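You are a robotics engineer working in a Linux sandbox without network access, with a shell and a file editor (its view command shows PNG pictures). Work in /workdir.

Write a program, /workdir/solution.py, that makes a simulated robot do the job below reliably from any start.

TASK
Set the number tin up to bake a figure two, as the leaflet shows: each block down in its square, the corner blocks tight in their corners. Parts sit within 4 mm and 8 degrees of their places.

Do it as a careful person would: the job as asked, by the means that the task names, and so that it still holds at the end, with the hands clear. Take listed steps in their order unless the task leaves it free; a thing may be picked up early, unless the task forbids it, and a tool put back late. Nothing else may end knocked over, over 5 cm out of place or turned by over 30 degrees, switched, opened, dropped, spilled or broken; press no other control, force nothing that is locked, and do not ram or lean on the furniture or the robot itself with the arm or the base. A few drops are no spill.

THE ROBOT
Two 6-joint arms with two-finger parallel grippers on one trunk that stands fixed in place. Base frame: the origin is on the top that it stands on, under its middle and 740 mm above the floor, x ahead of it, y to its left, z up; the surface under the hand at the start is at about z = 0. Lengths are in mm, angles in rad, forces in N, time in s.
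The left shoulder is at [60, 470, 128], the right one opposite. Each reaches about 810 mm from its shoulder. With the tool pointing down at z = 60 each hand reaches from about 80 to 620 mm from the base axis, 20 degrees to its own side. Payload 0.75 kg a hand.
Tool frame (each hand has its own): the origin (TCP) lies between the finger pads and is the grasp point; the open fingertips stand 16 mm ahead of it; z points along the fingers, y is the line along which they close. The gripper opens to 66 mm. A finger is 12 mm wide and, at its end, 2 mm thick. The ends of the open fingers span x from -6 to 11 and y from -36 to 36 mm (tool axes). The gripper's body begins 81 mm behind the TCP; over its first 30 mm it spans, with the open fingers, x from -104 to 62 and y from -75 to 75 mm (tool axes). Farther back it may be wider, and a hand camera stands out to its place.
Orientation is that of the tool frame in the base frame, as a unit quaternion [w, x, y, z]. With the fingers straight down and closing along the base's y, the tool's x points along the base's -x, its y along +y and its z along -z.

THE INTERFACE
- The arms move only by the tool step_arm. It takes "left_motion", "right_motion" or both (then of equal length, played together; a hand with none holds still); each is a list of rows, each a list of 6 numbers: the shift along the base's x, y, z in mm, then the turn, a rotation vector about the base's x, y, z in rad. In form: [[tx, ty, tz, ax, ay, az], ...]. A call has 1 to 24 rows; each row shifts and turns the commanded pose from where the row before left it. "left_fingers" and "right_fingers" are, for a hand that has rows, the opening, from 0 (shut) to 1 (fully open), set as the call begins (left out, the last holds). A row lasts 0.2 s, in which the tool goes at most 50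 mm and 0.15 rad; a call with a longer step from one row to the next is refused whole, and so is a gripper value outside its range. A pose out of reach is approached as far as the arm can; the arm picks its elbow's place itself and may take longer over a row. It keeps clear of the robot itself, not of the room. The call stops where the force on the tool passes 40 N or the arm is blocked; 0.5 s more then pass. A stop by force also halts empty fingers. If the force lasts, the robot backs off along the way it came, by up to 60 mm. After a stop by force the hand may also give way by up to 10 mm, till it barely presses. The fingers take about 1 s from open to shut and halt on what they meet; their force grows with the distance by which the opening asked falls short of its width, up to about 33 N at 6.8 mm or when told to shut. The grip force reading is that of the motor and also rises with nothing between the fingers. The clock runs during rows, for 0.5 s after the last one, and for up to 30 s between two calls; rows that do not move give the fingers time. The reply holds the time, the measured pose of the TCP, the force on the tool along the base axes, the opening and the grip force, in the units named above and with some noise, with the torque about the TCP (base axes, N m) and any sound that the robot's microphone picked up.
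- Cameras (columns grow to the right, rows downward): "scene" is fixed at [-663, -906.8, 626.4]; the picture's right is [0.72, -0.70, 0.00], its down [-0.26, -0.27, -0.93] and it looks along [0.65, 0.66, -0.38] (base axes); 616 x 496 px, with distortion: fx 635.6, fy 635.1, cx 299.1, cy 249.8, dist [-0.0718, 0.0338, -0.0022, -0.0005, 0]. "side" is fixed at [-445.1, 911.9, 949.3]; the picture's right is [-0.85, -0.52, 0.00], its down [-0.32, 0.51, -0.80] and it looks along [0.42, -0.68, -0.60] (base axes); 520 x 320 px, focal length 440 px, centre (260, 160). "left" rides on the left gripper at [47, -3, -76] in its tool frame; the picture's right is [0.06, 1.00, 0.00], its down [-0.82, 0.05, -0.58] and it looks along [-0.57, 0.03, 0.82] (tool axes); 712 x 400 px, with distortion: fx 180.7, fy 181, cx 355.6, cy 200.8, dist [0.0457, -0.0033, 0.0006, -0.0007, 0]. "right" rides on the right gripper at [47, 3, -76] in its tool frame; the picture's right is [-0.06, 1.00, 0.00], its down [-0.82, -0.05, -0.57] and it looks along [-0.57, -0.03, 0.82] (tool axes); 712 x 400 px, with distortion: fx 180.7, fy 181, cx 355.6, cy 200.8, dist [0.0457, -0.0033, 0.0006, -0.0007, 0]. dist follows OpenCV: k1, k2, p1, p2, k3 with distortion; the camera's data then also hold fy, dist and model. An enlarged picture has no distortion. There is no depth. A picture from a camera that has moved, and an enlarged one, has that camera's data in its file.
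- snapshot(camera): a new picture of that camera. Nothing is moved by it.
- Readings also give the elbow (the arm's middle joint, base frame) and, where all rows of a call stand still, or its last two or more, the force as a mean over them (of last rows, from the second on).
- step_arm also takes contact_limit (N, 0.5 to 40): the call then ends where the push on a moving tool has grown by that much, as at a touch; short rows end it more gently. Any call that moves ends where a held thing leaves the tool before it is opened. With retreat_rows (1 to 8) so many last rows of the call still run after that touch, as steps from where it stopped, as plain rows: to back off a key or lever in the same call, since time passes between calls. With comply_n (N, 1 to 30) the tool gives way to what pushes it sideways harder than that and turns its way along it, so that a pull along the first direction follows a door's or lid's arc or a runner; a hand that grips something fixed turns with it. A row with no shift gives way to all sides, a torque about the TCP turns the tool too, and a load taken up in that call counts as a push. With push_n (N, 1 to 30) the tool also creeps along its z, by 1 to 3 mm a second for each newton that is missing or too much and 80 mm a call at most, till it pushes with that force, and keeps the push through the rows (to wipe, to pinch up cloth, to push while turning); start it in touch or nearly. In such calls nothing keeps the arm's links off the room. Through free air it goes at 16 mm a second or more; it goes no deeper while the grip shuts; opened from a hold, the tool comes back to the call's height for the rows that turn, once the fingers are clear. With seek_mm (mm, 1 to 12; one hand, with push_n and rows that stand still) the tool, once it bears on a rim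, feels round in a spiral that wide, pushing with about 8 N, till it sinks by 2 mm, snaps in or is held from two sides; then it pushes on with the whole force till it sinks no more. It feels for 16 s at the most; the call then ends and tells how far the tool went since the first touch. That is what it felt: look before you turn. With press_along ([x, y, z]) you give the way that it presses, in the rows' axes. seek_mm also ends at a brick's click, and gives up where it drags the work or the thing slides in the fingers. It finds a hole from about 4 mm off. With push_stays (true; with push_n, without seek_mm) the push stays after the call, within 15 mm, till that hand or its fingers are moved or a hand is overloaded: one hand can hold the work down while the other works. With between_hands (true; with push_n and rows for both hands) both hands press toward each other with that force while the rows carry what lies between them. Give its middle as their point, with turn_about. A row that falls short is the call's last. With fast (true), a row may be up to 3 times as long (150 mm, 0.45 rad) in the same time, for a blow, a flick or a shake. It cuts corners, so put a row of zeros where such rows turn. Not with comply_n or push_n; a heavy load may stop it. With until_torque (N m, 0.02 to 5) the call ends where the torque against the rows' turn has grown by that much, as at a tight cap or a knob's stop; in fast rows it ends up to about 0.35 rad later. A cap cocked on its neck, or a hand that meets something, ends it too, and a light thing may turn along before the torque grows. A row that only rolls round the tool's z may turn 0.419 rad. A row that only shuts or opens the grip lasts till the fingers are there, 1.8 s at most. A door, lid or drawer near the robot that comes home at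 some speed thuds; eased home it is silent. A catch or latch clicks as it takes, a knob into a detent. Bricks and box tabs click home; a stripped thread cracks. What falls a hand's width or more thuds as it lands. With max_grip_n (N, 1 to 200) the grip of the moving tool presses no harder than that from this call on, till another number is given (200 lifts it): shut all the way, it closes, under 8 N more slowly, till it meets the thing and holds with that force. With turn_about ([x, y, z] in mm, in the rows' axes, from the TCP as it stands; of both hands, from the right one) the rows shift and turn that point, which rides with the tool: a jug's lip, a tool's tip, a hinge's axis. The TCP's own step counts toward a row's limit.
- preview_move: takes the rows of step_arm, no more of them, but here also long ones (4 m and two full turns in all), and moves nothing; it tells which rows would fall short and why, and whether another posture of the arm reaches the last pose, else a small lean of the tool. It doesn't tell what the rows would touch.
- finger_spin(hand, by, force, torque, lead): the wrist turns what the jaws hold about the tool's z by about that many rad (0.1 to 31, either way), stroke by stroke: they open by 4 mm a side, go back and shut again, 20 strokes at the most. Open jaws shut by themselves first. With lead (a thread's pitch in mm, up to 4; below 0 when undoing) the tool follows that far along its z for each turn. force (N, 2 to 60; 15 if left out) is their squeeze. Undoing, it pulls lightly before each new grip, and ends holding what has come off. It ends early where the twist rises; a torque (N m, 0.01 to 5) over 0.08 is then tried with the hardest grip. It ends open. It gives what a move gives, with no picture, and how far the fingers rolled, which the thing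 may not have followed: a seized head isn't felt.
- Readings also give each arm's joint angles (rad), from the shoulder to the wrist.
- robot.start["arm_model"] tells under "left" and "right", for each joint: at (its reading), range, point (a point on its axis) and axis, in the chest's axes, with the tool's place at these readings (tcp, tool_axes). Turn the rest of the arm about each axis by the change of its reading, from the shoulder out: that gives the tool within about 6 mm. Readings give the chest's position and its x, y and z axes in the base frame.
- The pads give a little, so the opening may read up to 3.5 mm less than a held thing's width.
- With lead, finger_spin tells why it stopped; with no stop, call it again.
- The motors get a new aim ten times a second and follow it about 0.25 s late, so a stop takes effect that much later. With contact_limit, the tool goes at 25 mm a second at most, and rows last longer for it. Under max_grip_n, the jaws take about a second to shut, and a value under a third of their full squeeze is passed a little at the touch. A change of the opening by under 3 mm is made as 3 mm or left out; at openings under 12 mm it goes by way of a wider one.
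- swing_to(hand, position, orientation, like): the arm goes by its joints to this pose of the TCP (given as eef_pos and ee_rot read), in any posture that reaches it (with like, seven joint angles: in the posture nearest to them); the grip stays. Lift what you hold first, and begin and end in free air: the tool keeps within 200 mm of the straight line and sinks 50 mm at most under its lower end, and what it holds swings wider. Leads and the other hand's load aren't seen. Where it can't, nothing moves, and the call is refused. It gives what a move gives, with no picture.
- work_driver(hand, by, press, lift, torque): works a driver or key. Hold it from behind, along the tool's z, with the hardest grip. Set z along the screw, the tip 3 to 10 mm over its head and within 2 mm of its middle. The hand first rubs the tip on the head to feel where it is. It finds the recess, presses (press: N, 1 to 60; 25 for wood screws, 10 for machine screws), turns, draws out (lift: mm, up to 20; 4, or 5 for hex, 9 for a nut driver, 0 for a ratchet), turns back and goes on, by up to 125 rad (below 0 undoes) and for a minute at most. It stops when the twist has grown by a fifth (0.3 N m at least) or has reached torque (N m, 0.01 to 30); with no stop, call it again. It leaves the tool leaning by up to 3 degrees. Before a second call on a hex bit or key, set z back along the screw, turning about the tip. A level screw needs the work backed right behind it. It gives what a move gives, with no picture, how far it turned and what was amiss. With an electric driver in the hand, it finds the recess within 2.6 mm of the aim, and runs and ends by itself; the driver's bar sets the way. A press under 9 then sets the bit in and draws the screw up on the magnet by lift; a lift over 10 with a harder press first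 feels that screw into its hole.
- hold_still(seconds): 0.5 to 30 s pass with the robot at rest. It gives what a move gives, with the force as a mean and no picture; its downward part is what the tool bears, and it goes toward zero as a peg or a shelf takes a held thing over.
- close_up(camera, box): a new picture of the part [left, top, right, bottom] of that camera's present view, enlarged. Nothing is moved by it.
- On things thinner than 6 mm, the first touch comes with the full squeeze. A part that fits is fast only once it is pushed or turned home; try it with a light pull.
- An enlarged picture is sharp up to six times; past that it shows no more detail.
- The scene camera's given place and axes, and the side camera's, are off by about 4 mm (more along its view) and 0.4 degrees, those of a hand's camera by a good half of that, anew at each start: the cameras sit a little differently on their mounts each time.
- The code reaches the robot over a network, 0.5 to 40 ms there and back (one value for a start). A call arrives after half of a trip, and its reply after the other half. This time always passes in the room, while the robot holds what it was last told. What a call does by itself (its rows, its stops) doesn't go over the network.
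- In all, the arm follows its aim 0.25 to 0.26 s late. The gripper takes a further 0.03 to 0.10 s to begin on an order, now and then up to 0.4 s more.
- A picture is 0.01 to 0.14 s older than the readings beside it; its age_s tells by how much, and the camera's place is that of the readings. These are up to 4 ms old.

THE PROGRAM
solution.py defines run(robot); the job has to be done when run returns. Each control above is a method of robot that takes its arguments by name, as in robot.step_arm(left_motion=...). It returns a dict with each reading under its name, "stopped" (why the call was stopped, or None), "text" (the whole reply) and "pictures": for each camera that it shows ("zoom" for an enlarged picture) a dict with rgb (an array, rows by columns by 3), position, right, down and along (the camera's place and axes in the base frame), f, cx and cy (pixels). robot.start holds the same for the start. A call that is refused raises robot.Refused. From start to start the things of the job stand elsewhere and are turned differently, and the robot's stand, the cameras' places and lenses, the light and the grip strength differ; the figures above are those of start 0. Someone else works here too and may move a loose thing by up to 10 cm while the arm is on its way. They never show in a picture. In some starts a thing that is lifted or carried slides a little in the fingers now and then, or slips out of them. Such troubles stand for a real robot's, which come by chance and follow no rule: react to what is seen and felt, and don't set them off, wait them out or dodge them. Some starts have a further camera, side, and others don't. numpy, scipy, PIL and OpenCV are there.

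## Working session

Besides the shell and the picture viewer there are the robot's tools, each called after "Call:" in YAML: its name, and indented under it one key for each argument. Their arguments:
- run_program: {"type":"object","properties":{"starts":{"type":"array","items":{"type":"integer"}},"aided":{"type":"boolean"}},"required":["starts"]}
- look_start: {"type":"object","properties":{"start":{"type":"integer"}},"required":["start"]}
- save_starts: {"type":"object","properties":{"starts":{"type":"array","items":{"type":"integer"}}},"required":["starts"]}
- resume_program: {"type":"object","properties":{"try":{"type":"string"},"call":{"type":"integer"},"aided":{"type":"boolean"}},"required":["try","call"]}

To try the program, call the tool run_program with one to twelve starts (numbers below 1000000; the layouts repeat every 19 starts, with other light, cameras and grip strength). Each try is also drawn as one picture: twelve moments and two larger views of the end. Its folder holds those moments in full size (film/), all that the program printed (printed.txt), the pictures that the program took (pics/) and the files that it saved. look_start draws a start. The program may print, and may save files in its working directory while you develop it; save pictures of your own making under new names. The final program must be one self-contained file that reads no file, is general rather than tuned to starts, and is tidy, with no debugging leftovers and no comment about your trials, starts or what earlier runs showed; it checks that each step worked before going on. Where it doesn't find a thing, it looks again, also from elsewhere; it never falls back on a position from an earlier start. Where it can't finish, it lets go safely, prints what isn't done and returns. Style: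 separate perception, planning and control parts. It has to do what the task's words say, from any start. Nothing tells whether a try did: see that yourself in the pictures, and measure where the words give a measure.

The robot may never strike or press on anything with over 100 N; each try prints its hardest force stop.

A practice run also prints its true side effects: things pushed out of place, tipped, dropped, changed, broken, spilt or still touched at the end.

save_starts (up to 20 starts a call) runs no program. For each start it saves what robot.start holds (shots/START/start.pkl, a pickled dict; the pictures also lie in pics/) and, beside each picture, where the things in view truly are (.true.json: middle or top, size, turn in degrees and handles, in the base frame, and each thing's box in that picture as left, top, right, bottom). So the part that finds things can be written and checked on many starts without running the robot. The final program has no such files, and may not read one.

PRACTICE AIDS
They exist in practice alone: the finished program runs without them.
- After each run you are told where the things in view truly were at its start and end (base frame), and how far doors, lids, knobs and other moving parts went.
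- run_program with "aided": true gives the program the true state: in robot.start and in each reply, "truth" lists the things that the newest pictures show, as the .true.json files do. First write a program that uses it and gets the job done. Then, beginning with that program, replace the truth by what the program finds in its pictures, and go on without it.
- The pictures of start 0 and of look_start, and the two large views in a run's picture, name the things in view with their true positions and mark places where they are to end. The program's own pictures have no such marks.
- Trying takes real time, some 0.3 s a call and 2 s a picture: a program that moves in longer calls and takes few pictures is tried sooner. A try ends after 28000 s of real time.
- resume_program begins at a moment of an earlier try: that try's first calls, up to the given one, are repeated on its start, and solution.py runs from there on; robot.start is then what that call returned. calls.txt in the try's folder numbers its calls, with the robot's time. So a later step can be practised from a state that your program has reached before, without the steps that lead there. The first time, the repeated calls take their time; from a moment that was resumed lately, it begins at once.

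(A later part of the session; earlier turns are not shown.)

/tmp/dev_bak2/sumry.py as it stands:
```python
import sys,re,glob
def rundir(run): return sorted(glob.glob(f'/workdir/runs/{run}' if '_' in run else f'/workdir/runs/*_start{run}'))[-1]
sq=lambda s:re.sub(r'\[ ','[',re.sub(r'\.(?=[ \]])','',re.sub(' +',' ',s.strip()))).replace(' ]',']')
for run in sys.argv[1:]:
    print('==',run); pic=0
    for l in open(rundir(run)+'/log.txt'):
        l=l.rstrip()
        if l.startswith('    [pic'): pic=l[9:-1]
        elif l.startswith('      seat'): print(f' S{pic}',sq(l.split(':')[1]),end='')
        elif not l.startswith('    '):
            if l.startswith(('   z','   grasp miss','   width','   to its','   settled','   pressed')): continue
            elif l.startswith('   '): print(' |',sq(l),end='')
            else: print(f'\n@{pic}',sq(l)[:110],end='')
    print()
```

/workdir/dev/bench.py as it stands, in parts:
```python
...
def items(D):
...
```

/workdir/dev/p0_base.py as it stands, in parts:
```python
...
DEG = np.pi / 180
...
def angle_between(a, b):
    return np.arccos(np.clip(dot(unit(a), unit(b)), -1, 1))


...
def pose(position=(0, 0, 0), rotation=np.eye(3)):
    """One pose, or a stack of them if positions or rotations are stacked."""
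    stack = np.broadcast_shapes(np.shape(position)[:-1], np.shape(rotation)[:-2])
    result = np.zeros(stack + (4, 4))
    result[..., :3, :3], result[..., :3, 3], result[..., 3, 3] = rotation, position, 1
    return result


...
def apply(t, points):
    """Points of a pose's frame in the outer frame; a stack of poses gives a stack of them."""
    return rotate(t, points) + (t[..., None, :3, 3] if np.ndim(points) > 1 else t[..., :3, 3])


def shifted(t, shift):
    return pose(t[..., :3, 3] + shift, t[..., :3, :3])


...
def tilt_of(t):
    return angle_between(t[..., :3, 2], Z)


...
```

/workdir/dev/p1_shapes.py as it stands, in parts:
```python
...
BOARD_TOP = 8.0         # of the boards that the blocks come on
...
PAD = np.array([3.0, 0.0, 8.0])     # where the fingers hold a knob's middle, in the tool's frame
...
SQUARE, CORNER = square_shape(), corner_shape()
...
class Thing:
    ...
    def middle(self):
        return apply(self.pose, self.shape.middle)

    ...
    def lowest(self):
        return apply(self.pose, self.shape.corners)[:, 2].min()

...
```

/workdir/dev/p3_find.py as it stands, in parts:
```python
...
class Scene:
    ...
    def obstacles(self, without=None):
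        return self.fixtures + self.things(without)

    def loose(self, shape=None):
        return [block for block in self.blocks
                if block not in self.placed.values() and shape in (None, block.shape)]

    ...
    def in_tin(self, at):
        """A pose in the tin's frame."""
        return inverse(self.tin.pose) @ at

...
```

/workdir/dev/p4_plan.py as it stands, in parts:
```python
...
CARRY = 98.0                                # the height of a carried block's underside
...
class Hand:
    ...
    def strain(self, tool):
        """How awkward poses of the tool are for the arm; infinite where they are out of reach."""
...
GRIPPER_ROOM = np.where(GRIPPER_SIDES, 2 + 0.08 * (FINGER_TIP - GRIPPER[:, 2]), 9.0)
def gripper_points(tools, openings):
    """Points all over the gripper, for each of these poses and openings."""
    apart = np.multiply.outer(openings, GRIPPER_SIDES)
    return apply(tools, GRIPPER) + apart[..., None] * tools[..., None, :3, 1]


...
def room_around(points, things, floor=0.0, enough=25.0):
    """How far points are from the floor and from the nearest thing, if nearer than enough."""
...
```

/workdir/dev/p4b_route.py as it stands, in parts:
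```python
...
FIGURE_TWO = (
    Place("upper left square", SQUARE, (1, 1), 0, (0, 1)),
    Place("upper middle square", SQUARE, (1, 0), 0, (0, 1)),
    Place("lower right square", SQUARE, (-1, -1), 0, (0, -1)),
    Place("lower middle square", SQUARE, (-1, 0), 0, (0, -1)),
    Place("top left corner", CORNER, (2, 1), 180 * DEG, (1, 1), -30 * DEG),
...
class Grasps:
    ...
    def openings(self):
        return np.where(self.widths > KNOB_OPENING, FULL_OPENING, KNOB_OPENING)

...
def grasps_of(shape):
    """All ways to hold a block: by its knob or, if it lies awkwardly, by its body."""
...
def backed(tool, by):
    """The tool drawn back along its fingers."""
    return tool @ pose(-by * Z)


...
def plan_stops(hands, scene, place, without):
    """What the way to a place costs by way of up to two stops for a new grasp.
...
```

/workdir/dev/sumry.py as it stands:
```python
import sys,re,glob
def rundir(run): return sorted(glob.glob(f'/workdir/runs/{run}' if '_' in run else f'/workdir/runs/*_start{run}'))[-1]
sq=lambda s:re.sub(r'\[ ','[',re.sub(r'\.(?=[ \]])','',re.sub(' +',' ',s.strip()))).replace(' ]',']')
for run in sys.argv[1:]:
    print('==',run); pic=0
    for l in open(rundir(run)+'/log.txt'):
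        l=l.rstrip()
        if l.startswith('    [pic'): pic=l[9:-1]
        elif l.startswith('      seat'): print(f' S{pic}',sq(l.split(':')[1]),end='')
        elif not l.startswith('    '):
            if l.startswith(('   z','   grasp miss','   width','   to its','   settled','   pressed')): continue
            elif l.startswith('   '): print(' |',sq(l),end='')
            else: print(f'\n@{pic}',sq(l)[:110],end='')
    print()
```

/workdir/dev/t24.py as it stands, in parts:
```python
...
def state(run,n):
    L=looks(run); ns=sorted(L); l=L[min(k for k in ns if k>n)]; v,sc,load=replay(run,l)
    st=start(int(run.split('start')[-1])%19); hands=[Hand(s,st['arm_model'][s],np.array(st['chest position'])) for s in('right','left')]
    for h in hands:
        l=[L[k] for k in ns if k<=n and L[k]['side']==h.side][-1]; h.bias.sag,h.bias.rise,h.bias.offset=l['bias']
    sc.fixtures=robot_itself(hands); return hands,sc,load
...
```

Call:
run_program:
  starts: [0,2,5,14,4,13,15,16,17,18]
  aided: true

```text
start 0: the program ran to its end; ended at 535 s after 332 calls; force stops 0; side effects: none; picture: runs/015_start0/film.png
truly, at the start (base frame, mm): number tin middle [273.0, 36.0, 25.0], turned -88.0 degrees; square tin block middle [285.0, 339.0, 41.0], turned -168.0 degrees; square tin block middle [167.0, 225.0, 37.0], turned 2.0 degrees; square tin block middle [369.0, 359.0, 41.0], turned 12.0 degrees; square tin block middle [261.0, 237.0, 41.0], turned 22.0 degrees; corner tin block middle [296.0, -211.0, 41.0], turned 158.0 degrees; corner tin block middle [23.0, -262.0, 33.0], turned -135.0 degrees; corner tin block middle [360.0, -81.0, 4.0], turned 12.0 degrees; corner tin block middle [400.0, -296.0, 41.0], turned -25.0 degrees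; corner block board middle [336.0, -215.0, 4.0], turned -91.0 degrees; square block board middle [282.0, 263.0, 4.0], turned -88.0 degrees; number tin leaflet middle [550.0, 4.0, 133.0], turned -90.0 degrees
truly, at the end (base frame, mm): number tin middle [273.0, 36.0, 25.0], turned -88.0 degrees; square tin block middle [222.0, -18.0, 37.0], turned -179.0 degrees; square tin block middle [221.0, 34.0, 37.0], turned -88.0 degrees; square tin block middle [323.0, 89.0, 37.0], turned 92.0 degrees; square tin block middle [325.0, 38.0, 37.0], turned -179.0 degrees; corner tin block middle [376.0, 91.0, 37.0], turned -179.0 degrees; corner tin block middle [272.0, 89.0, 37.0], turned -178.0 degrees; corner tin block middle [360.0, -81.0, 4.0], turned 12.0 degrees; corner tin block middle [380.0, -13.0, 37.0], turned 92.0 degrees; square block board middle [282.0, 263.0, 4.0], turned -88.0 degrees; corner block board middle [336.0, -215.0, 4.0], turned -91.0 degrees
Trying again: the top right corner does not sit right.
Trying again: no hand can take the corner block.
Trying again: no hand can take the corner block.
Trying again: the corner has moved.
Trying again: no hand can take the corner block.
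Trying again: no hand can take the corner block.
Trying again: no hand can take the corner block.
Trying again: no hand can take the corner block.
Trying again: the hand has no room at the corner.
Not done: middle right corner
calls 332 looks 122 real s 828

start 2: the program ran to its end; ended at 502 s after 340 calls; force stops 0; side effects: none; picture: runs/015_start2/film.png
truly, at the start (base frame, mm): number tin middle [257.0, 63.0, 25.0], turned -93.0 degrees; square tin block middle [229.0, 398.0, 41.0], turned -126.0 degrees; square tin block middle [196.0, 241.0, 41.0], turned -69.0 degrees; square tin block middle [339.0, 414.0, 41.0], turned 115.0 degrees; square tin block middle [313.0, 225.0, 41.0], turned 71.0 degrees; corner tin block middle [287.0, -116.0, 41.0], turned 51.0 degrees; corner tin block middle [212.0, -243.0, 41.0], turned 172.0 degrees; corner tin block middle [412.0, -105.0, 0.0], turned -72.0 degrees; corner tin block middle [351.0, -267.0, 41.0], turned -111.0 degrees; square block board middle [282.0, 321.0, 4.0], turned -88.0 degrees; number tin leaflet middle [557.0, 86.0, 133.0], turned -90.0 degrees; corner block board middle [274.0, -169.0, 4.0], turned -85.0 degrees
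truly, at the end (base frame, mm): number tin middle [257.0, 63.0, 25.0], turned -93.0 degrees; square tin block middle [205.0, 65.0, 37.0], turned -92.0 degrees; square tin block middle [308.0, 60.0, 37.0], turned -93.0 degrees; square tin block middle [311.0, 113.0, 37.0], turned -92.0 degrees; square tin block middle [203.0, 13.0, 37.0], turned 87.0 degrees; corner tin block middle [364.0, 109.0, 37.0], turned 177.0 degrees; corner tin block middle [358.0, 6.0, 37.0], turned 88.0 degrees; corner tin block middle [254.0, 10.0, 37.0], turned -3.0 degrees; corner tin block middle [260.0, 115.0, 37.0], turned 177.0 degrees; square block board middle [282.0, 321.0, 4.0], turned -88.0 degrees; corner block board middle [274.0, -169.0, 4.0], turned -85.0 degrees
Trying again: the corner has moved.
calls 340 looks 124 real s 794

start 5: the program ran to its end; ended at 700 s after 432 calls; force stops 0; side effects: none; picture: runs/015_start5/film.png
truly, at the start (base frame, mm): number tin middle [273.0, 38.0, 25.0], turned 88.0 degrees; square tin block middle [269.0, 345.0, 41.0], turned 44.0 degrees; square tin block middle [177.0, 184.0, 41.0], turned 61.0 degrees; square tin block middle [396.0, 277.0, 38.0], turned -85.0 degrees; square tin block middle [387.0, 185.0, 39.0], turned -158.0 degrees; corner tin block middle [282.0, -96.0, 41.0], turned -21.0 degrees; corner tin block middle [153.0, -329.0, 0.0], turned 119.0 degrees; corner tin block middle [423.0, -152.0, 27.0], turned 159.0 degrees; corner tin block middle [351.0, -215.0, 41.0], turned 20.0 degrees; corner block board middle [279.0, -199.0, 4.0], turned -88.0 degrees; square block board middle [279.0, 252.0, 4.0], turned -92.0 degrees; number tin leaflet middle [539.0, 16.0, 133.0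], turned -86.0 degrees
truly, at the end (base frame, mm): number tin middle [273.0, 38.0, 25.0], turned 88.0 degrees; square tin block middle [326.0, 89.0, 37.0], turned -2.0 degrees; square tin block middle [326.0, 37.0, 37.0], turned -92.0 degrees; square tin block middle [219.0, -12.0, 37.0], turned 178.0 degrees; square tin block middle [220.0, 40.0, 37.0], turned 88.0 degrees; corner tin block middle [379.0, 86.0, 37.0], turned 177.0 degrees; corner tin block middle [275.0, 91.0, 37.0], turned 178.0 degrees; corner tin block middle [270.0, -15.0, 37.0], turned -2.0 degrees; corner tin block middle [376.0, -16.0, 37.0], turned 88.0 degrees; square block board middle [279.0, 252.0, 4.0], turned -92.0 degrees; corner block board middle [279.0, -199.0, 4.0], turned -88.0 degrees
Trying again: the corner has moved.
Trying again: the top right corner does not sit right.
Trying again: the corner is no longer where it was.
Trying again: the corner has moved.
Trying again: no hand can take the corner block.
Trying again: the corner is no longer where it was.
Trying again: the middle right corner does not sit right.
calls 432 looks 157 real s 1017

start 14: the program ran to its end; ended at 689 s after 425 calls; force stops 0; side effects: none; picture: runs/015_start14/film.png
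truly, at the start (base frame, mm): number tin middle [301.0, 26.0, 25.0], turned -86.0 degrees; square tin block middle [307.0, 298.0, 41.0], turned -16.0 degrees; square tin block middle [241.0, 210.0, 41.0], turned -52.0 degrees; square tin block middle [439.0, 324.0, 38.0], turned 160.0 degrees; square tin block middle [433.0, 199.0, 39.0], turned 104.0 degrees; corner tin block middle [285.0, -192.0, 41.0], turned -13.0 degrees; corner tin block middle [198.0, -353.0, 0.0], turned 149.0 degrees; corner tin block middle [475.0, -138.0, 25.0], turned 138.0 degrees; corner tin block middle [378.0, -253.0, 41.0], turned -175.0 degrees; square block board middle [323.0, 247.0, 4.0], turned -90.0 degrees; corner block board middle [330.0, -205.0, 4.0], turned -90.0 degrees; number tin leaflet middle [592.0, 58.0, 133.0], turned -88.0 degrees
truly, at the end (base frame, mm): number tin middle [301.0, 26.0, 25.0], turned -86.0 degrees; square tin block middle [354.0, 29.0, 37.0], turned -177.0 degrees; square tin block middle [350.0, 82.0, 37.0], turned 94.0 degrees; square tin block middle [252.0, -29.0, 37.0], turned 93.0 degrees; square tin block middle [250.0, 23.0, 37.0], turned 94.0 degrees; corner tin block middle [409.0, -18.0, 37.0], turned 94.0 degrees; corner tin block middle [304.0, -27.0, 37.0], turned 4.0 degrees; corner tin block middle [299.0, 77.0, 37.0], turned -176.0 degrees; corner tin block middle [403.0, 83.0, 37.0], turned -176.0 degrees; square block board middle [323.0, 247.0, 4.0], turned -90.0 degrees; corner block board middle [330.0, -205.0, 4.0], turned -90.0 degrees
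Trying again: the top right corner does not sit right.
Trying again: the corner has moved.
Trying again: the corner is no longer where it was.
Trying again: the block met something on its way into the tin.
Trying again: the hand does not get to the corner.
calls 425 looks 147 real s 999

start 4: the program ran to its end; ended at 471 s after 329 calls; force stops 0; side effects: none; picture: runs/015_start4/film.png
truly, at the start (base frame, mm): number tin middle [330.0, 95.0, 25.0], turned -88.0 degrees; square tin block middle [313.0, 314.0, 41.0], turned 166.0 degrees; square tin block middle [311.0, 238.0, 41.0], turned 88.0 degrees; square tin block middle [444.0, 394.0, 38.0], turned -103.0 degrees; square tin block middle [386.0, 271.0, 41.0], turned -176.0 degrees; corner tin block middle [304.0, -49.0, 41.0], turned 88.0 degrees; corner tin block middle [258.0, -233.0, 41.0], turned 130.0 degrees; corner tin block middle [412.0, -107.0, 41.0], turned -59.0 degrees; corner tin block middle [417.0, -233.0, 41.0], turned -98.0 degrees; corner block board middle [330.0, -155.0, 4.0], turned -90.0 degrees; square block board middle [330.0, 305.0, 4.0], turned -90.0 degrees; number tin leaflet middle [595.0, 109.0, 133.0], turned -91.0 degrees
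truly, at the end (base frame, mm): number tin middle [330.0, 95.0, 25.0], turned -88.0 degrees; square tin block middle [383.0, 97.0, 37.0], turned -178.0 degrees; square tin block middle [381.0, 149.0, 37.0], turned -178.0 degrees; square tin block middle [279.0, 93.0, 37.0], turned 2.0 degrees; square tin block middle [280.0, 41.0, 37.0], turned 92.0 degrees; corner tin block middle [432.0, 149.0, 37.0], turned -179.0 degrees; corner tin block middle [436.0, 46.0, 37.0], turned 92.0 degrees; corner tin block middle [329.0, 147.0, 37.0], turned -178.0 degrees; corner tin block middle [331.0, 43.0, 37.0], turned 2.0 degrees; square block board middle [330.0, 305.0, 4.0], turned -90.0 degrees; corner block board middle [330.0, -155.0, 4.0], turned -90.0 degrees
Trying again: the square is no longer where it was.
Trying again: the top left corner does not sit right.
calls 329 looks 118 real s 689

start 13: the program ran to its end; ended at 381 s after 275 calls; force stops 0; side effects: none; picture: runs/015_start13/film.png
truly, at the start (base frame, mm): number tin middle [325.0, 16.0, 25.0], turned -87.0 degrees; square tin block middle [253.0, 354.0, 41.0], turned -47.0 degrees; square tin block middle [270.0, 270.0, 41.0], turned 151.0 degrees; square tin block middle [389.0, 326.0, 41.0], turned 134.0 degrees; square tin block middle [424.0, 173.0, 41.0], turned 172.0 degrees; corner tin block middle [312.0, -204.0, 41.0], turned 164.0 degrees; corner tin block middle [270.0, -299.0, 41.0], turned 118.0 degrees; corner tin block middle [410.0, -108.0, 36.0], turned 86.0 degrees; corner tin block middle [423.0, -276.0, 41.0], turned 39.0 degrees; corner block board middle [355.0, -228.0, 4.0], turned -95.0 degrees; square block board middle [337.0, 257.0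, 4.0], turned -91.0 degrees; number tin leaflet middle [587.0, 16.0, 133.0], turned -90.0 degrees
truly, at the end (base frame, mm): number tin middle [326.0, 17.0, 25.0], turned -87.0 degrees; square tin block middle [273.0, 15.0, 37.0], turned -87.0 degrees; square tin block middle [378.0, 20.0, 37.0], turned 2.0 degrees; square tin block middle [277.0, -38.0, 37.0], turned -177.0 degrees; square tin block middle [374.0, 72.0, 37.0], turned -87.0 degrees; corner tin block middle [426.0, 75.0, 37.0], turned -177.0 degrees; corner tin block middle [328.0, -36.0, 37.0], turned 4.0 degrees; corner tin block middle [434.0, -28.0, 37.0], turned 93.0 degrees; corner tin block middle [323.0, 69.0, 37.0], turned -176.0 degrees; square block board middle [337.0, 257.0, 4.0], turned -91.0 degrees; corner block board middle [355.0, -228.0, 4.0], turned -95.0 degrees
Trying again: the corner has moved.
calls 275 looks 102 real s 598

start 15: the program ran to its end; ended at 367 s after 266 calls; force stops 0; side effects: none; picture: runs/015_start15/film.png
truly, at the start (base frame, mm): number tin middle [271.0, -6.0, 25.0], turned 91.0 degrees; square tin block middle [251.0, 339.0, 41.0], turned -76.0 degrees; square tin block middle [271.0, 173.0, 41.0], turned 23.0 degrees; square tin block middle [336.0, 340.0, 41.0], turned -9.0 degrees; square tin block middle [378.0, 223.0, 41.0], turned -66.0 degrees; corner tin block middle [251.0, -209.0, 41.0], turned 13.0 degrees; corner tin block middle [159.0, -326.0, 33.0], turned 35.0 degrees; corner tin block middle [323.0, -158.0, 41.0], turned 96.0 degrees; corner tin block middle [377.0, -290.0, 41.0], turned -23.0 degrees; number tin leaflet middle [548.0, -21.0, 133.0], turned -91.0 degrees; square block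 board middle [280.0, 255.0, 4.0], turned -90.0 degrees; corner block board middle [276.0, -207.0, 4.0], turned -89.0 degrees
truly, at the end (base frame, mm): number tin middle [271.0, -6.0, 25.0], turned 91.0 degrees; square tin block middle [219.0, -6.0, 37.0], turned -178.0 degrees; square tin block middle [323.0, 47.0, 37.0], turned 91.0 degrees; square tin block middle [221.0, -59.0, 37.0], turned -179.0 degrees; square tin block middle [322.0, -4.0, 37.0], turned -179.0 degrees; corner tin block middle [270.0, 46.0, 37.0], turned -178.0 degrees; corner tin block middle [375.0, -55.0, 37.0], turned 92.0 degrees; corner tin block middle [375.0, 48.0, 37.0], turned -179.0 degrees; corner tin block middle [272.0, -58.0, 37.0], turned 1.0 degrees; square block board middle [280.0, 255.0, 4.0], turned -90.0 degrees; corner block board middle [276.0, -207.0, 4.0], turned -89.0 degrees
calls 266 looks 97 real s 576

start 16: the program ran to its end; ended at 408 s after 295 calls; force stops 0; side effects: none; picture: runs/015_start16/film.png
truly, at the start (base frame, mm): number tin middle [317.0, 18.0, 25.0], turned -92.0 degrees; square tin block middle [280.0, 259.0, 41.0], turned -156.0 degrees; square tin block middle [260.0, 171.0, 40.0], turned 151.0 degrees; square tin block middle [400.0, 330.0, 41.0], turned 97.0 degrees; square tin block middle [392.0, 213.0, 41.0], turned -168.0 degrees; corner tin block middle [243.0, -137.0, 41.0], turned -139.0 degrees; corner tin block middle [198.0, -346.0, 33.0], turned -148.0 degrees; corner tin block middle [341.0, -146.0, 41.0], turned 99.0 degrees; corner tin block middle [383.0, -278.0, 41.0], turned 8.0 degrees; number tin leaflet middle [582.0, 92.0, 133.0], turned -88.0 degrees; square block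 board middle [328.0, 292.0, 4.0], turned -68.0 degrees; corner block board middle [297.0, -197.0, 4.0], turned -86.0 degrees
truly, at the end (base frame, mm): number tin middle [317.0, 18.0, 25.0], turned -92.0 degrees; square tin block middle [369.0, 16.0, 37.0], turned 87.0 degrees; square tin block middle [265.0, 19.0, 37.0], turned 87.0 degrees; square tin block middle [263.0, -32.0, 37.0], turned -93.0 degrees; square tin block middle [370.0, 69.0, 37.0], turned 178.0 degrees; corner tin block middle [424.0, 66.0, 37.0], turned 178.0 degrees; corner tin block middle [420.0, -37.0, 37.0], turned 88.0 degrees; corner tin block middle [319.0, 70.0, 37.0], turned 178.0 degrees; corner tin block middle [314.0, -34.0, 37.0], turned -2.0 degrees; square block board middle [328.0, 292.0, 4.0], turned -68.0 degrees; corner block board middle [297.0, -197.0, 4.0], turned -86.0 degrees
Trying again: the square is no longer where it was.
calls 295 looks 105 real s 620

start 17: the program ran to its end; ended at 513 s after 332 calls; force stops 0; side effects: none; picture: runs/015_start17/film.png
truly, at the start (base frame, mm): number tin middle [316.0, -25.0, 25.0], turned -84.0 degrees; square tin block middle [233.0, 317.0, 39.0], turned -175.0 degrees; square tin block middle [236.0, 148.0, 41.0], turned 178.0 degrees; square tin block middle [388.0, 320.0, 38.0], turned 123.0 degrees; square tin block middle [349.0, 204.0, 41.0], turned -115.0 degrees; corner tin block middle [253.0, -182.0, 37.0], turned -139.0 degrees; corner tin block middle [287.0, -384.0, 41.0], turned -100.0 degrees; corner tin block middle [335.0, -316.0, 41.0], turned -69.0 degrees; corner tin block middle [446.0, -351.0, 41.0], turned -58.0 degrees; corner block board middle [338.0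, -273.0, 4.0], turned -73.0 degrees; number tin leaflet middle [584.0, -53.0, 133.0], turned -92.0 degrees; square block board middle [330.0, 205.0, 4.0], turned -90.0 degrees
truly, at the end (base frame, mm): number tin middle [316.0, -25.0, 25.0], turned -84.0 degrees; square tin block middle [368.0, -19.0, 37.0], turned 6.0 degrees; square tin block middle [265.0, -31.0, 37.0], turned -174.0 degrees; square tin block middle [270.0, -83.0, 37.0], turned 7.0 degrees; square tin block middle [361.0, 33.0, 37.0], turned 96.0 degrees; corner tin block middle [415.0, 39.0, 37.0], turned -174.0 degrees; corner tin block middle [310.0, 27.0, 37.0], turned -173.0 degrees; corner tin block middle [321.0, -77.0, 37.0], turned 7.0 degrees; corner tin block middle [426.0, -64.0, 37.0], turned 96.0 degrees; corner block board middle [338.0, -273.0, 4.0], turned -73.0 degrees; square block board middle [330.0, 205.0, 4.0], turned -90.0 degrees
Trying again: the lower middle square does not sit right.
Trying again: a move was stopped: stopped in row 7 (right hand): the held thing left the tool; the commanded pose is now the measured one.
Trying again: the top right corner does not sit right.
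Trying again: the corner has moved.
Trying again: a move was stopped: stopped in row 7 (right hand): the held thing left the tool; the commanded pose is now the measured one.
calls 332 looks 120 real s 750

start 18: the program ran to its end; ended at 461 s after 332 calls; force stops 0; side effects: none; picture: runs/015_start18/film.png
truly, at the start (base frame, mm): number tin middle [325.0, -46.0, 25.0], turned -86.0 degrees; square tin block middle [290.0, 320.0, 38.0], turned -108.0 degrees; square tin block middle [269.0, 97.0, 40.0], turned -55.0 degrees; square tin block middle [379.0, 211.0, 41.0], turned 115.0 degrees; square tin block middle [376.0, 134.0, 41.0], turned -93.0 degrees; corner tin block middle [260.0, -230.0, 41.0], turned 99.0 degrees; corner tin block middle [219.0, -381.0, 33.0], turned -11.0 degrees; corner tin block middle [385.0, -226.0, 41.0], turned 106.0 degrees; corner tin block middle [442.0, -330.0, 41.0], turned -64.0 degrees; square block board middle [330.0, 205.0, 4.0], turned -90.0 degrees; number tin leaflet middle [594.0, -72.0, 133.0], turned -89.0 degrees; corner block board middle [347.0, -282.0, 4.0], turned -79.0 degrees
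truly, at the end (base frame, mm): number tin middle [325.0, -46.0, 25.0], turned -86.0 degrees; square tin block middle [377.0, -41.0, 37.0], turned -175.0 degrees; square tin block middle [372.0, 10.0, 37.0], turned 4.0 degrees; square tin block middle [273.0, -50.0, 37.0], turned 5.0 degrees; square tin block middle [277.0, -102.0, 37.0], turned -176.0 degrees; corner tin block middle [432.0, -90.0, 37.0], turned 94.0 degrees; corner tin block middle [329.0, -99.0, 37.0], turned 5.0 degrees; corner tin block middle [425.0, 14.0, 37.0], turned -175.0 degrees; corner tin block middle [321.0, 6.0, 37.0], turned -176.0 degrees; corner block board middle [347.0, -282.0, 4.0], turned -79.0 degrees; square block board middle [330.0, 205.0, 4.0], turned -90.0 degrees
Trying again: the square is no longer where it was.
Trying again: the corner has moved.
calls 332 looks 120 real s 713
```

```bash
cd /workdir/dev; ls /workdir/runs/015_start0; python sumry.py 015_start0 015_start5 015_start14 015_start4 015_start17 | cut -c1-420
```

```text
calls.txt
film
film.png
log.pkl
log.txt
pics
printed.txt
solution.py
== 015_start0

@16 leaflet (230, 50, 0) (array([469., 7., 1]), 4, 79, np.float64(0.86))
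@16 upper left square: left cost 0.3 width 15.0 tilt 0 from [370 369 33] leaning 0 S42 [-0.3 -0.4 -0.1] [0.2 -0.1 -0.1] S44 [-0.3 -0.4 -0.2] [-0 -0.2 -0.2]
@44 upper middle square: left cost 0.3 width 15.0 tilt 0 from [271 239 33] leaning 1 S72 [-0.2 0.6 -0.1] [0.1 -0.2 -0.4] S74 [-0.3 -0 0.8] [-0.7 -0.4 -0.1]
@74 lower right square: left cost 0.3 width 15.0 tilt 0 from [287 338 35] leaning 1 S103 [-0 0 -0] [0.1 0.1 -0.4] S105 [-0 -0.1 -0] [0.1 0.1 -0.4]
@105 lower middle square: left cost 0.5 width 15.0 tilt 0 from [179 223 33] leaning 15 S133 [2.8 0.3 1.4] [-0.3 -3.5 1] S142 [2.5 -0.1 1.3] [-0.2 -3.5 1.6] S156 [1.7 -0.4 1.2] [-0.5 -3.5 -0.9] S165 [0.1 -1.1 0.2] [-0.8 -0.5 0.7]
@165 top left corner: right cost 7.8 width 15.0 tilt 0 from [334 -204 32] leaning 6 | to (array([294., 7., 5]), 0)
@194 top left corner: left cost 3.5 width 15.0 tilt 0 from [276 -23 29] leaning 10 S221 [0.2 0 -0.1] [0.3 -0.4 -0.8] S223 [0.3 -0 -0.1] [0.3 -0.3 -0.8]
@223 top right corner: right cost 4.0 width 15.0 tilt 15 from [389 -297 34] leaning 1 S253 [1.1 0.3 -0.1] [-0 -0 -0.5] S255 [3.2 0.7 0.3] [0.4 -2.1 0.3]
@255 Trying again: the top right corner does not sit right. S259 [-0.4 -0.2 -0.1] [0 -0.2 -0.8] S259 [-0.2 0.5 -0.1] [-0.1 -0.2 0.2] S259 [-0 -0.4 -0.1] [-0.1 0 -0.3] S259 [-0.2 -0.4 -0] [0 -0.1 0.3] S259 [0.2 -0 -0.1] [0.2 -0.3 -0.8] S261 [0.5 0.3 -0] [-0.2 -0 0.1]
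@264 middle left corner: right cost 6.0 width 15.0 tilt 20 from [22 -246 28] leaning 2 S291 [-0.5 -0.2 0.1] [0 0.1 1] S293 [-0.6 0.1 0.1] [0 0.1 0.8]
@293 middle right corner: right cost inf width 15.0 tilt 60 from [365 -94 9] leaning 92
@293 Trying again: no hand can take the corner block. S296 [-0.2 0.2 -0.1] [-0.1 -0 0.2] S296 [-0.1 0.1 -0] [-0.3 -0.2 -0.2] S296 [-0.1 -0.6 -0.1] [-0.1 0.1 -0.2] S296 [-0.3 -0.6 -0.1] [-0 -0 0.4] S296 [-0.1 -1 0] [-0 -0 -0.5] S296 [0.7 0.3 -0.1] [-0.2 -0.3 0.3] S296 [-0.5 0.3 -0.1] [0.2 -0.1 0.7]
@298 middle right corner: right cost inf width 15.0 tilt 60 from [367 -94 17] leaning 92
@298 Trying again: no hand can take the corner block. S300 [-0.2 0.1 -0.1] [-0.1 -0 0.2] S300 [-0.1 0 -0.1] [-0.2 -0.2 -0.2] S300 [-0.1 -0.6 -0.1] [-0.1 0.1 -0.2] S300 [-0.2 -0.6 -0.1] [-0 -0.1 0.4] S300 [-0.2 -0.9 0] [-0 -0 -0.5] S300 [0.6 0.3 -0.1] [-0.2 -0.2 0.3] S300 [-0.5 0.2 -0.1] [0.2 -0.1 0.6]
@302 middle right corner: right cost 25.7 width 45.0 tilt 90 from [368 -101 17] leaning 94
@305 Trying again: the corner has moved. S308 [-0.2 0 -0.1] [-0.1 -0 -0.1] S308 [-0.1 -0 -0.1] [-0.2 -0.2 -0.3] S308 [-0 -0.7 -0.1] [-0.1 0.1 -0.2] S308 [-0.2 -0.6 -0.1] [-0 -0.1 0.3] S308 [-0.2 -0.9 0] [-0 -0 -0.9] S308 [0.7 0.3 -0.1] [-0.2 -0.3 0.3] S308 [-0.5 0.2 -0.1] [0.2 -0.1 0.6]
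@310 middle right corner: right cost inf width 15.0 tilt 60 from [364 -92 16] leaning 94
@310 Trying again: no hand can take the corner block. S312 [-0.2 -0 -0.1] [-0.1 -0 -0] S312 [-0.1 -0 -0.1] [-0.2 -0.2 -0.2] S312 [-0.1 -0.7 -0.1] [-0.1 0.2 -0.1] S312 [-0.2 -0.7 -0.1] [-0 -0 0.4] S312 [-0.2 -0.9 0] [-0 -0 -0.8] S312 [0.6 0.2 -0.1] [-0.2 -0.3 0.3] S312 [-0.5 0.2 -0.1] [0.2 -0.1 0.6]
@314 middle right corner: right cost inf width 15.0 tilt 60 from [365 -92 14] leaning 93
@314 Trying again: no hand can take the corner block. S316 [-0.2 -0.1 -0.1] [-0.1 -0 -0] S316 [-0.1 -0 -0.1] [-0.2 -0.2 -0.2] S316 [-0 -0.7 -0.1] [-0.1 0.2 -0.2] S316 [-0.2 -0.6 -0.1] [-0 -0 0.4] S316 [-0.2 -1 0] [-0 -0 -0.9] S316 [0.7 0.3 -0.1] [-0.2 -0.3 0.3] S316 [-0.5 0.2 -0.1] [0.2 -0.1 0.7]
@318 middle right corner: right cost inf width 15.0 tilt 60 from [363 -94 14] leaning 92
@318 Trying again: no hand can take the corner block. S320 [-0.2 -0.1 -0.1] [-0.1 -0 -0] S320 [-0.1 -0 -0.1] [-0.2 -0.2 -0.2] S320 [-0 -0.7 -0.1] [-0.1 0.2 -0.1] S320 [-0.2 -0.6 -0.1] [-0 -0 0.4] S320 [-0.1 -0.9 0] [-0 -0 -0.8] S320 [0.7 0.2 -0.1] [-0.2 -0.3 0.3] S320 [-0.5 0.2 -0.1] [0.2 -0.1 0.6]
@322 middle right corner: right cost inf width 15.0 tilt 60 from [366 -95 12] leaning 93
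@322 Trying again: no hand can take the corner block. S324 [-0.2 -0 -0.1] [-0.1 -0 -0] S324 [-0.1 -0 -0.1] [-0.3 -0.2 -0.2] S324 [0 -0.7 -0.1] [-0.1 0.2 -0.2] S324 [-0.2 -0.7 -0.1] [-0 -0 0.3] S324 [-0.2 -0.9 0] [-0 -0 -0.8] S324 [0.7 0.2 -0.1] [-0.2 -0.3 0.2] S324 [-0.4 0.1 -0.1] [0.2 -0.1 0.6]
@326 middle right corner: right cost 26.9 width 45.0 tilt 90 from [365 -98 21] leaning 93
@330 Trying again: the hand has no room at the corner.
@330 Not done: middle right corner
== 015_start5

@16 leaflet (230, 50, 0) (array([441., 5., -1]), 4, 81, np.float64(0.89))
@16 upper left square: left cost 0.3 width 15.0 tilt 0 from [269 351 33] leaning 1 S41 [-0.7 0.2 -0.1] [-0.1 -0.2 0.3] S43 [-0.6 0 0.1] [-0.2 -0.3 0.1]
@43 upper middle square: left cost 0.2 width 15.0 tilt 0 from [177 189 27] leaning 3 S70 [0.2 0.5 -0] [0.1 0.1 -0.9] S72 [0.2 0.4 -0] [-0.2 0.2 -0.6]
@72 lower right square: left cost 0.4 width 15.0 tilt 0 from [392 274 33] leaning 10 S99 [-0.3 -0.2 -0.1] [-0.1 -0.2 0.7] S101 [-0.3 -0.1 -0] [0.2 -0.1 0.4]
@101 lower middle square: left cost 0.8 width 15.0 tilt 10 from [383 184 28] leaning 14 S130 [-0.8 0.3 -0.2] [-0.1 -0.2 -0.4] S132 [-0.6 0.2 -0.2] [-0 -0.2 -0.3]
@132 top left corner: right cost 7.7 width 15.0 tilt 0 from [270 -105 30] leaning 1 | to (array([278., -2., 5]), 0)
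@154 top left corner: left cost 3.9 width 15.0 tilt 0 from [272 -17 31] leaning 8 S186 [0.3 -1 -0] [0.3 -0.3 -0.7] S188 [0.4 -1 -0.1] [0.3 -0.3 -0.8]
@188 top right corner: right cost 4.1 width 15.0 tilt 15 from [339 -238 35] leaning 1
@195 Trying again: the corner has moved.
@198 top right corner: right cost 4.5 width 15.0 tilt 15 from [345 -229 38] leaning 1 S229 [0.4 1.4 -0] [-0.2 -0.1 -0.1] S231 [2.9 1.2 1.1] [-0.4 -2.8 0]
@231 Trying again: the top right corner does not sit right. S235 [-0.7 0.4 -0.1] [0 -0.2 0] S235 [0.1 0.6 -0.2] [0.1 0 -0.4] S235 [-0.2 -0.3 -0] [-0 -0.1 0] S235 [-0.3 0.1 -0] [-0.2 -0.2 -0.2] S235 [0.4 -1.1 -0.1] [0.2 -0.2 -0.7] S239 [0.4 1.3 -0] [-0.3 -0.3 -0.4]
@239 middle left corner: right cost 29.8 width 15.0 tilt 75 from [158 -310 10] leaning 92
@242 Trying again: the corner is no longer where it was.
@245 middle left corner: right cost 29.5 width 45.0 tilt 90 from [175 -304 43] leaning 129
@249 Trying again: the corner has moved.
@252 middle left corner: right cost 24.6 width 45.0 tilt 90 from [159 -311 15] leaning 92 | to (array([144., -244., 4]), 90)
@271 middle left corner: left cost 14.2 width 15.0 tilt 45 from [149 -218 20] leaning 90 | to (array([195., 71., 5]), 0)
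@299 middle left corner: left cost 4.5 width 15.0 tilt 0 from [170 79 28] leaning 13 S328 [0.5 0.5 -0.1] [0.3 -0.3 -0] S330 [0.6 0.4 -0.2] [0.2 -0.3 -0]
@330 middle right corner: right cost inf width 15.0 tilt 60 from [428 -147 21] leaning 92
@330 Trying again: no hand can take the corner block. S334 [-0.6 0.7 -0] [0.2 -0 -0.9] S334 [0.1 0.5 -0] [-0 0.1 0.3] S334 [-0.2 -0.4 -0.1] [-0 -0.1 0] S334 [-0.3 0.3 -0] [0 -0.2 0] S334 [0.2 -1.2 -0.1] [0.1 -0.2 -0.8] S334 [-0 1.4 0.1] [0.1 0 -0.2] S334 [0.5 0.4 -0.1] [0.1 -0.1 -0]
@350 middle right corner: right cost 24.1 width 45.0 tilt 90 from [422 -148 23] leaning 88 | to (array([275., -215., 29]), 90)
@370 middle right corner: right cost 14.9 width 15.0 tilt 45 from [300 -216 24] leaning 93
@373 Trying again: the corner is no longer where it was.
@376 middle right corner: right cost 16.1 width 15.0 tilt 45 from [301 -210 27] leaning 91 | to (array([138., -217., 4]), 0)
@394 middle right corner: right cost 3.0 width 15.0 tilt 0 from [148 -225 30] leaning 10 S419 [-0.6 -0.7 -0] [-0.1 0 0.3] S421 [0.4 -1.7 0.8] [-1.4 -1.1 0.3]
@421 Trying again: the middle right corner does not sit right. S425 [-0.3 0.8 -0] [0 -0 -0.5] S425 [0.3 0.2 -0] [-0.1 -0 -0.4] S425 [-0.3 -0.4 -0.1] [-0 0 0.4] S425 [-0.4 0.1 -0.1] [-0 -0.1 -0.1] S425 [-0.1 -1.5 0.1] [-0 -0 -0.6] S425 [0.2 1.5 -0.1] [0 -0.2 0] S425 [0.8 0.2 -0.1] [0.3 -0.2 0.1] S427 [-0.5 -0.7 -0.1] [-0.1 -0.1 -0] S429 [-0.3 0.7 -0] [0 -0 -0.5] S429 [0.3 0.1 0] [-0.2 -0 -0.4] S429 [-0.2 -0.4 -0.1] [0
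== 015_start14

@16 leaflet (230, 50, 0) (array([502., 60., 5]), 1, 83, np.float64(0.86))
@16 upper left square: left cost 0.3 width 15.0 tilt 0 from [241 212 33] leaning 1 S45 [-0.3 0.6 -0.2] [0 -0.2 0.1] S47 [-0.3 0.6 -0.1] [-0.2 -0.2 -0.1]
@47 upper middle square: left cost 0.3 width 15.0 tilt 0 from [306 301 32] leaning 1 S76 [0.2 -0.4 -0.1] [0.2 0.1 -0.4] S78 [0.1 -0.4 -0.1] [0.2 0.1 -0.5]
@78 lower right square: left cost 0.5 width 15.0 tilt 10 from [435 328 31] leaning 12 S108 [-0.3 0.6 -0.1] [-0.2 -0.1 0.1] S110 [-0.2 0.3 -0.2] [-0.3 -0.1 0.1]
@110 lower middle square: left cost 0.6 width 15.0 tilt 10 from [428 200 31] leaning 18 S137 [0 0.4 -0.1] [-0.2 -0 -0.1] S139 [0.1 0.2 -0.1] [-0.2 0 0.1]
@139 top left corner: right cost 7.5 width 15.0 tilt 10 from [381 -243 32] leaning 0 | to (array([212., 56., 5]), 0)
@162 top left corner: left cost 3.4 width 15.0 tilt 0 from [198 65 31] leaning 7 S192 [0.6 -1.1 -0.1] [0.3 -0.3 0.6] S194 [0.5 -1.2 -0.1] [0.3 -0.2 0.7]
@194 top right corner: right cost 4.8 width 15.0 tilt 15 from [279 -200 30] leaning 14 S226 [0.4 1.2 -0] [-0.1 0 -0.4] S228 [2.4 1.1 0.3] [-0.1 -1.8 0.4]
@228 Trying again: the top right corner does not sit right. S232 [-0.3 0.6 -0] [0 -0.2 -0.1] S232 [0.1 -0.3 -0] [0.2 -0 -0.2] S232 [-0.2 0.4 -0.1] [-0.1 -0 -0.4] S232 [0.3 0.2 -0.2] [-0 0.1 0.5] S232 [2.3 -0.9 1] [1.5 -3.6 -0.4] S235 [0.4 -1.5 -0.1] [0.2 -0.1 0.6] S237 [0.5 1.2 -0] [-0.2 0 0.2]
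@237 middle left corner: right cost 25.5 width 45.0 tilt 90 from [460 -130 18] leaning 94 | to (array([365., -305., 29]), 90)
@256 middle left corner: right cost 20.1 width 15.0 tilt 60 from [209 -349 21] leaning 88
@259 Trying again: the corner has moved.
@262 middle left corner: right cost 23.6 width 45.0 tilt 90 from [199 -348 14] leaning 90 | to (array([167., -237., 4]), 90)
@280 middle left corner: right cost 15.8 width 15.0 tilt 45 from [392 -313 22] leaning 97
@284 Trying again: the corner is no longer where it was.
@287 middle left corner: right cost 16.6 width 15.0 tilt 45 from [431 -349 14] leaning 91 | to (array([289., 62., 6]), 0)
@305 Trying again: the block met something on its way into the tin. S317 [-0.3 0.6 -0] [0 -0.2 -0.1] S317 [0.2 -0.3 -0] [0.2 -0 -0.2] S317 [-0.2 0.9 -0.1] [0.3 -0 -0.7] S317 [0.3 0.1 -0.1] [-0 0.1 0.6] S317 [0.3 -1.9 0] [-0 -0 0.6] S317 [0.7 1.2 -0.1] [-0.1 -0.2 0.4]
@317 middle left corner: right cost 6.4 width 15.0 tilt 20 from [302 -221 34] leaning 2 S347 [0.4 -0.9 -0] [0.1 0 0.8] S349 [0.1 -0.6 0] [0.1 0.1 0.5]
@349 middle right corner: left cost 14.9 width 15.0 tilt 45 from [151 -225 15] leaning 91
@362 Trying again: the hand does not get to the corner.
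@367 middle right corner: right cost 15.0 width 15.0 tilt 45 from [149 -220 12] leaning 91 | to (array([138., -223., 4]), 0)
@389 middle right corner: right cost 3.0 width 15.0 tilt 0 from [151 -222 26] leaning 2 S417 [-0.7 -0.6 -0.1] [-0.1 0 0.3] S419 [-0.6 -0.6 -0] [-0.1 -0 0.3] S423 [-0.2 0.6 -0] [0 -0 0] S423 [0.2 -0.3 -0] [0.2 0 -0.3] S423 [-0.2 0.8 -0.1] [0.3 -0 -0.8] S423 [0.4 0.2 -0.1] [-0 0.1 0.7] S423 [0.2 -2 0] [-0 -0 0.6] S423 [0.8 1.1 -0.1] [-0.2 -0.3 0.3] S423 [0.3 -0.7 -0.1] [0.1 -0 0.7] S423 [-0.5 -0.4 -0.1] [-0 -0.1 -0.2]
== 015_start4

@16 leaflet (230, 50, 0) (array([501., 110., -2]), -2, 89, np.float64(0.89))
@16 upper left square: left cost 0.3 width 15.0 tilt 0 from [318 312 28] leaning 1
@22 Trying again: the square is no longer where it was.
@25 upper left square: left cost 0.3 width 15.0 tilt 0 from [315 235 27] leaning 1 S50 [0.1 0 0] [-0.1 0.1 -0.1] S52 [0.1 0.3 0.1] [-0.3 0.2 -0.1]
@52 upper middle square: left cost 0.2 width 15.0 tilt 0 from [324 368 31] leaning 0 S81 [0.5 0.1 0.1] [-0.2 0 -0] S83 [0.5 0.1 -0] [-0.3 0 -0.1]
@83 lower right square: left cost 0.3 width 15.0 tilt 0 from [387 269 31] leaning 1 S111 [0.8 0.2 0] [-0.2 -0 0.1] S113 [0.6 0.1 -0] [-0.1 0.1 0.1]
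@113 lower middle square: left cost 0.4 width 15.0 tilt 0 from [438 393 31] leaning 13 S147 [0.5 -0 -0] [0 0.1 0.1] S149 [0.7 -0 0] [-0 0.1 0.2]
@149 top left corner: left cost 6.1 width 15.0 tilt 20 from [311 -58 33] leaning 1 S174 [-0.4 -2 0.7] [-0.2 -0.8 -1] S181 [-0.4 -2.2 0.5] [-0.2 -1.2 -1.8] S193 [-0.6 -1.4 0.2] [-0.2 -0 -1.2] S195 [1.4 -1 0.4] [0.4 -2.7 -2.2]
@195 Trying again: the top left corner does not sit right. S199 [0.2 0.6 0] [0 0.1 0.1] S199 [0.2 0.3 -0.1] [-0.1 0.1 0.4] S199 [0.6 -0 -0.1] [-0 0.2 0.5] S199 [0.4 -0 -0] [-0 0.3 0.3] S201 [-0.3 -1.6 0] [-0.2 -0 -1.2]
@201 top right corner: right cost 8.9 width 15.0 tilt 30 from [264 -246 35] leaning 2 S230 [-0.1 -0.3 0] [0 -0.1 0.1] S232 [-0.1 -0.3 0] [0.1 -0 0.1]
@232 middle left corner: right cost 8.6 width 15.0 tilt 15 from [400 -107 31] leaning 4 | to (array([340., 57., 5]), 0)
@257 middle left corner: left cost 3.2 width 15.0 tilt 0 from [338 52 30] leaning 0 S288 [0.4 0.7 -0] [0.2 -0.2 -0.1] S290 [0.5 0.7 -0.2] [0.3 -0.2 -0.1]
@290 middle right corner: right cost 4.5 width 15.0 tilt 15 from [417 -218 40] leaning 1 S323 [-0.5 0.5 -0.1] [-0.1 0 0.4] S325 [-0.8 0.5 -0.1] [-0 0.1 0.1] S328 [0.5 0.5 -0] [0 -0.1 0.1] S328 [0.2 0.2 0] [-0.1 0 -0.2] S328 [0.6 0 -0] [-0 -0 -0.3] S328 [0.6 -0.1 -0.2] [0 0.1 0.3] S328 [-0.4 -1.3 0] [-0 -0.1 -1.1] S328 [0.2 -0.2 -0.1] [-0.2 -0.3 0.3] S328 [0.5 0.7 -0.1] [0.2 -0.2 -0.1] S328 [-0.7 0.4 -0.1] [-0.2 0.1 0
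== 015_start17

@14 leaflet (230, 50, 0) None
@17 leaflet (230, -50, 0) (array([493., -61., 6]), 1, 77, np.float64(0.88))
@17 upper left square: left cost 0.4 width 15.0 tilt 0 from [349 209 32] leaning 1 S45 [-0.5 0.2 -0.1] [-0.2 -0.2 0.2] S47 [-0.5 0.3 -0.2] [-0.3 -0.2 0]
@47 upper middle square: left cost 1.7 width 15.0 tilt 15 from [231 318 35] leaning 18 S77 [0.6 0 -0] [-0 -0 -0] S79 [0.6 0.3 -0.3] [0 -0 -0.1]
@79 lower right square: left cost 1.6 width 15.0 tilt 20 from [388 324 27] leaning 12 S107 [-0.3 0.1 -0.2] [-0.1 -0.1 0] S109 [-0.2 0.6 -0] [-0.1 -0.2 -0]
@109 lower middle square: left cost 0.6 width 15.0 tilt 0 from [240 150 31] leaning 1 S136 [0.1 -0.6 -0.1] [-0.1 0.2 -0.1] S138 [0 -2.2 1.4] [-1.9 0.8 -0.1]
@138 Trying again: the lower middle square does not sit right. S141 [-0.5 0.5 -0.1] [-0 -0.2 0.1] S141 [0.3 0.3 -0.1] [0 0 0.2] S141 [-0.1 0.2 0] [-0 -0 0.1] S143 [0.2 -0.8 -0.3] [-0.1 0.1 0]
@143 top left corner: right cost 6.8 width 15.0 tilt 20 from [261 -166 28] leaning 11 S172 [0.4 0.1 -0] [0 0 0] S174 [0.4 0.4 -0] [0.1 0.1 0.1]
@174 top right corner: right cost 4.1 width 15.0 tilt 15 from [320 -319 33] leaning 2
@181 Trying again: a move was stopped: stopped in row 7 (right hand): the held thing left the tool; the commanded p
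@185 top right corner: right cost 4.1 width 15.0 tilt 15 from [438 -347 35] leaning 1 S213 [0.2 1.6 -0.1] [-0.1 -0 -0.7] S215 [2.4 1.4 0.9] [-0.4 -1.9 -0.2]
@215 Trying again: the top right corner does not sit right. S219 [-0.5 0.8 -0] [0 -0.1 -0.2] S219 [0.2 -0 0] [-0.1 0.1 0.1] S219 [-0.1 0 -0] [-0 -0.2 0.3] S219 [1.2 -1 0.8] [-0 -0.9 -0.6] S219 [2.3 0.8 1.1] [1.4 -4 -0.8] S221 [0.3 1.7 -0.1] [-0 -0.1 -0.5]
@221 top left corner: left cost 10.1 width 15.0 tilt 10 from [422 49 33] leaning 1
@226 Trying again: the corner has moved. S228 [-0.5 0.5 -0.1] [-0 -0.2 -0.1] S228 [0.3 0.3 -0.1] [0 0.1 0] S228 [-0.1 0.2 0] [-0 -0.1 0] S228 [0.3 -0.4 -0.1] [0.2 0.1 -0.3] S228 [0.1 1.9 0.1] [0 0 -0.3] S230 [0.7 0.3 -0.1] [0.2 -0.2 0.1]
@230 middle left corner: right cost 5.1 width 15.0 tilt 10 from [319 -311 36] leaning 1
@242 Trying again: a move was stopped: stopped in row 7 (right hand): the held thing left the tool; the commanded p
@246 middle left corner: right cost 5.2 width 15.0 tilt 10 from [284 -381 34] leaning 1 S274 [0 0.2 -0] [0.2 -0.2 0.4] S276 [-0.1 0.4 -0.1] [0.2 -0.1 0.4]
@276 middle right corner: right cost 18.1 width 15.0 tilt 60 from [263 -326 23] leaning 91 | to (array([159., -259., 4]), 0)
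@298 middle right corner: right cost 3.0 width 15.0 tilt 0 from [151 -249 29] leaning 0 S326 [-0.3 -0.5 -0.1] [-0.1 0.1 0.4] S328 [-0.3 -0.5 -0.1] [-0.1 0.1 0.5] S331 [-0.6 0.8 -0] [0 0 -0.3] S331 [0.3 0 0] [-0.1 0.1 0.2] S331 [-0.3 -0 -0.1] [-0.1 -0 0.3] S331 [0.2 -0.6 -0.1] [-0 0.1 -0.2] S331 [0.7 1.7 -0.1] [-0.2 -0.3 -0.3] S331 [-1.3 -1.2 2.1] [-0.3 0.7 0.1] S331 [-0.2 0.2 -0] [0.1 0 0.6] S331 [-0.2 -0.3 -0.1] [-0
```

```bash
cd /workdir/dev; cat > t34.py <<'E'
from t24 import *
for a in sys.argv[1:]:
    run,n=a.split(':'); hands,sc,load=state(run,int(n))
    b=[b for b in sc.loose(CORNER) if tilt_of(b.pose)>1.3][0]; G=grasps_of(CORNER); h=hands[0]
    print(run,b.middle.round(),b.pose[:3,2].round(2).tolist(),'centre',apply(b.pose,(0,0,33)).round(),'in tin',apply(sc.in_tin(b.pose),(0,0,33)).round(),'low',b.lowest.round(1),'tin',sc.tin.pose[:3,3].round(),'leaflet',sc.leaflet.pose[:3,3].round())
    tools=b.pose@G.tools; lean=angle_between(tools[:,:3,2],-Z)/DEG
    poses,rest,onward=plan_stops(hands,sc,FIGURE_TWO[-1],b)
    for i in np.flatnonzero(lean<20):
        t=tools[i]; ways=np.array([t,backed(t,30),backed(t,70),shifted(t,CARRY*Z)])
        pts=gripper_points(t,G.openings[i]); 
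        rooms={('floor'):(room_around(pts,[],min(b.lowest,BOARD_TOP))-GRIPPER_ROOM).min()}
        for k,o in enumerate(sc.obstacles(b)):
            r=(room_around(pts,[o],-100)-GRIPPER_ROOM).min()
            if r<5: rooms[k]=r
        print('  ',int(G.widths[i]),'tilt',round(angle_between(G.tools[i,:3,2],-Z)/DEG),'pad z',(apply(t,PAD)[2]-b.lowest).round(),'lean',lean[i].round(),'strain',h.strain(ways).max().round(1),{k:round(float(v),1) for k,v in rooms.items()},onward[h][i].round(1))
E
python t34.py 015_start0:293 015_start0:314 015_start5:330| cut -c1-200; sed -n '/pic 302/,/pic 308/p;/pic 326/,$p' /workdir/runs/015_start0/log.txt | grep -v 'seat\|worths' | cut -c1-160
```

```text
    [pic 302]
      new corner [ 368. -101.   17.] tilt 94
middle right corner: right cost 25.7 width 45.0 tilt 90 from [ 368. -101.   17.] leaning 94
    [pic 305]
      corner at [ 368. -101.   17.] worth 0.06 moved [-4.   4.5 -5. ] [-0.3  4.2  0.4]
      unseen corner [365. -92.  15.] tilt 92 shown 1.00 again True
Trying again: the corner has moved.
    [pic 308]
    [pic 326]
      new corner [365. -98.  21.] tilt 93
middle right corner: right cost 26.9 width 45.0 tilt 90 from [365. -98.  21.] leaning 93
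    [pic 330]
      corner at [365. -98.  21.] worth 0.64 moved [ 0.5  2.9 -6.6] [ 1.6 -1.  -0.5]
      unseen corner [365. -95.  15.] tilt 92 shown 1.00 again True
Trying again: the hand has no room at the corner.
Not done: middle right cornerTraceback (most recent call last):
  File "/workdir/dev/t34.py", line 4, in <module>
    b=[b for b in sc.loose(CORNER) if tilt_of(b.pose)>1.3][0]; G=grasps_of(CORNER); h=hands[0]
      ~~~~~~~~~~~~~~~~~~~~~~~~~~~~~~~~~~~~~~~~~~~~~~~~~~~~^^^
IndexError: list index out of range
```

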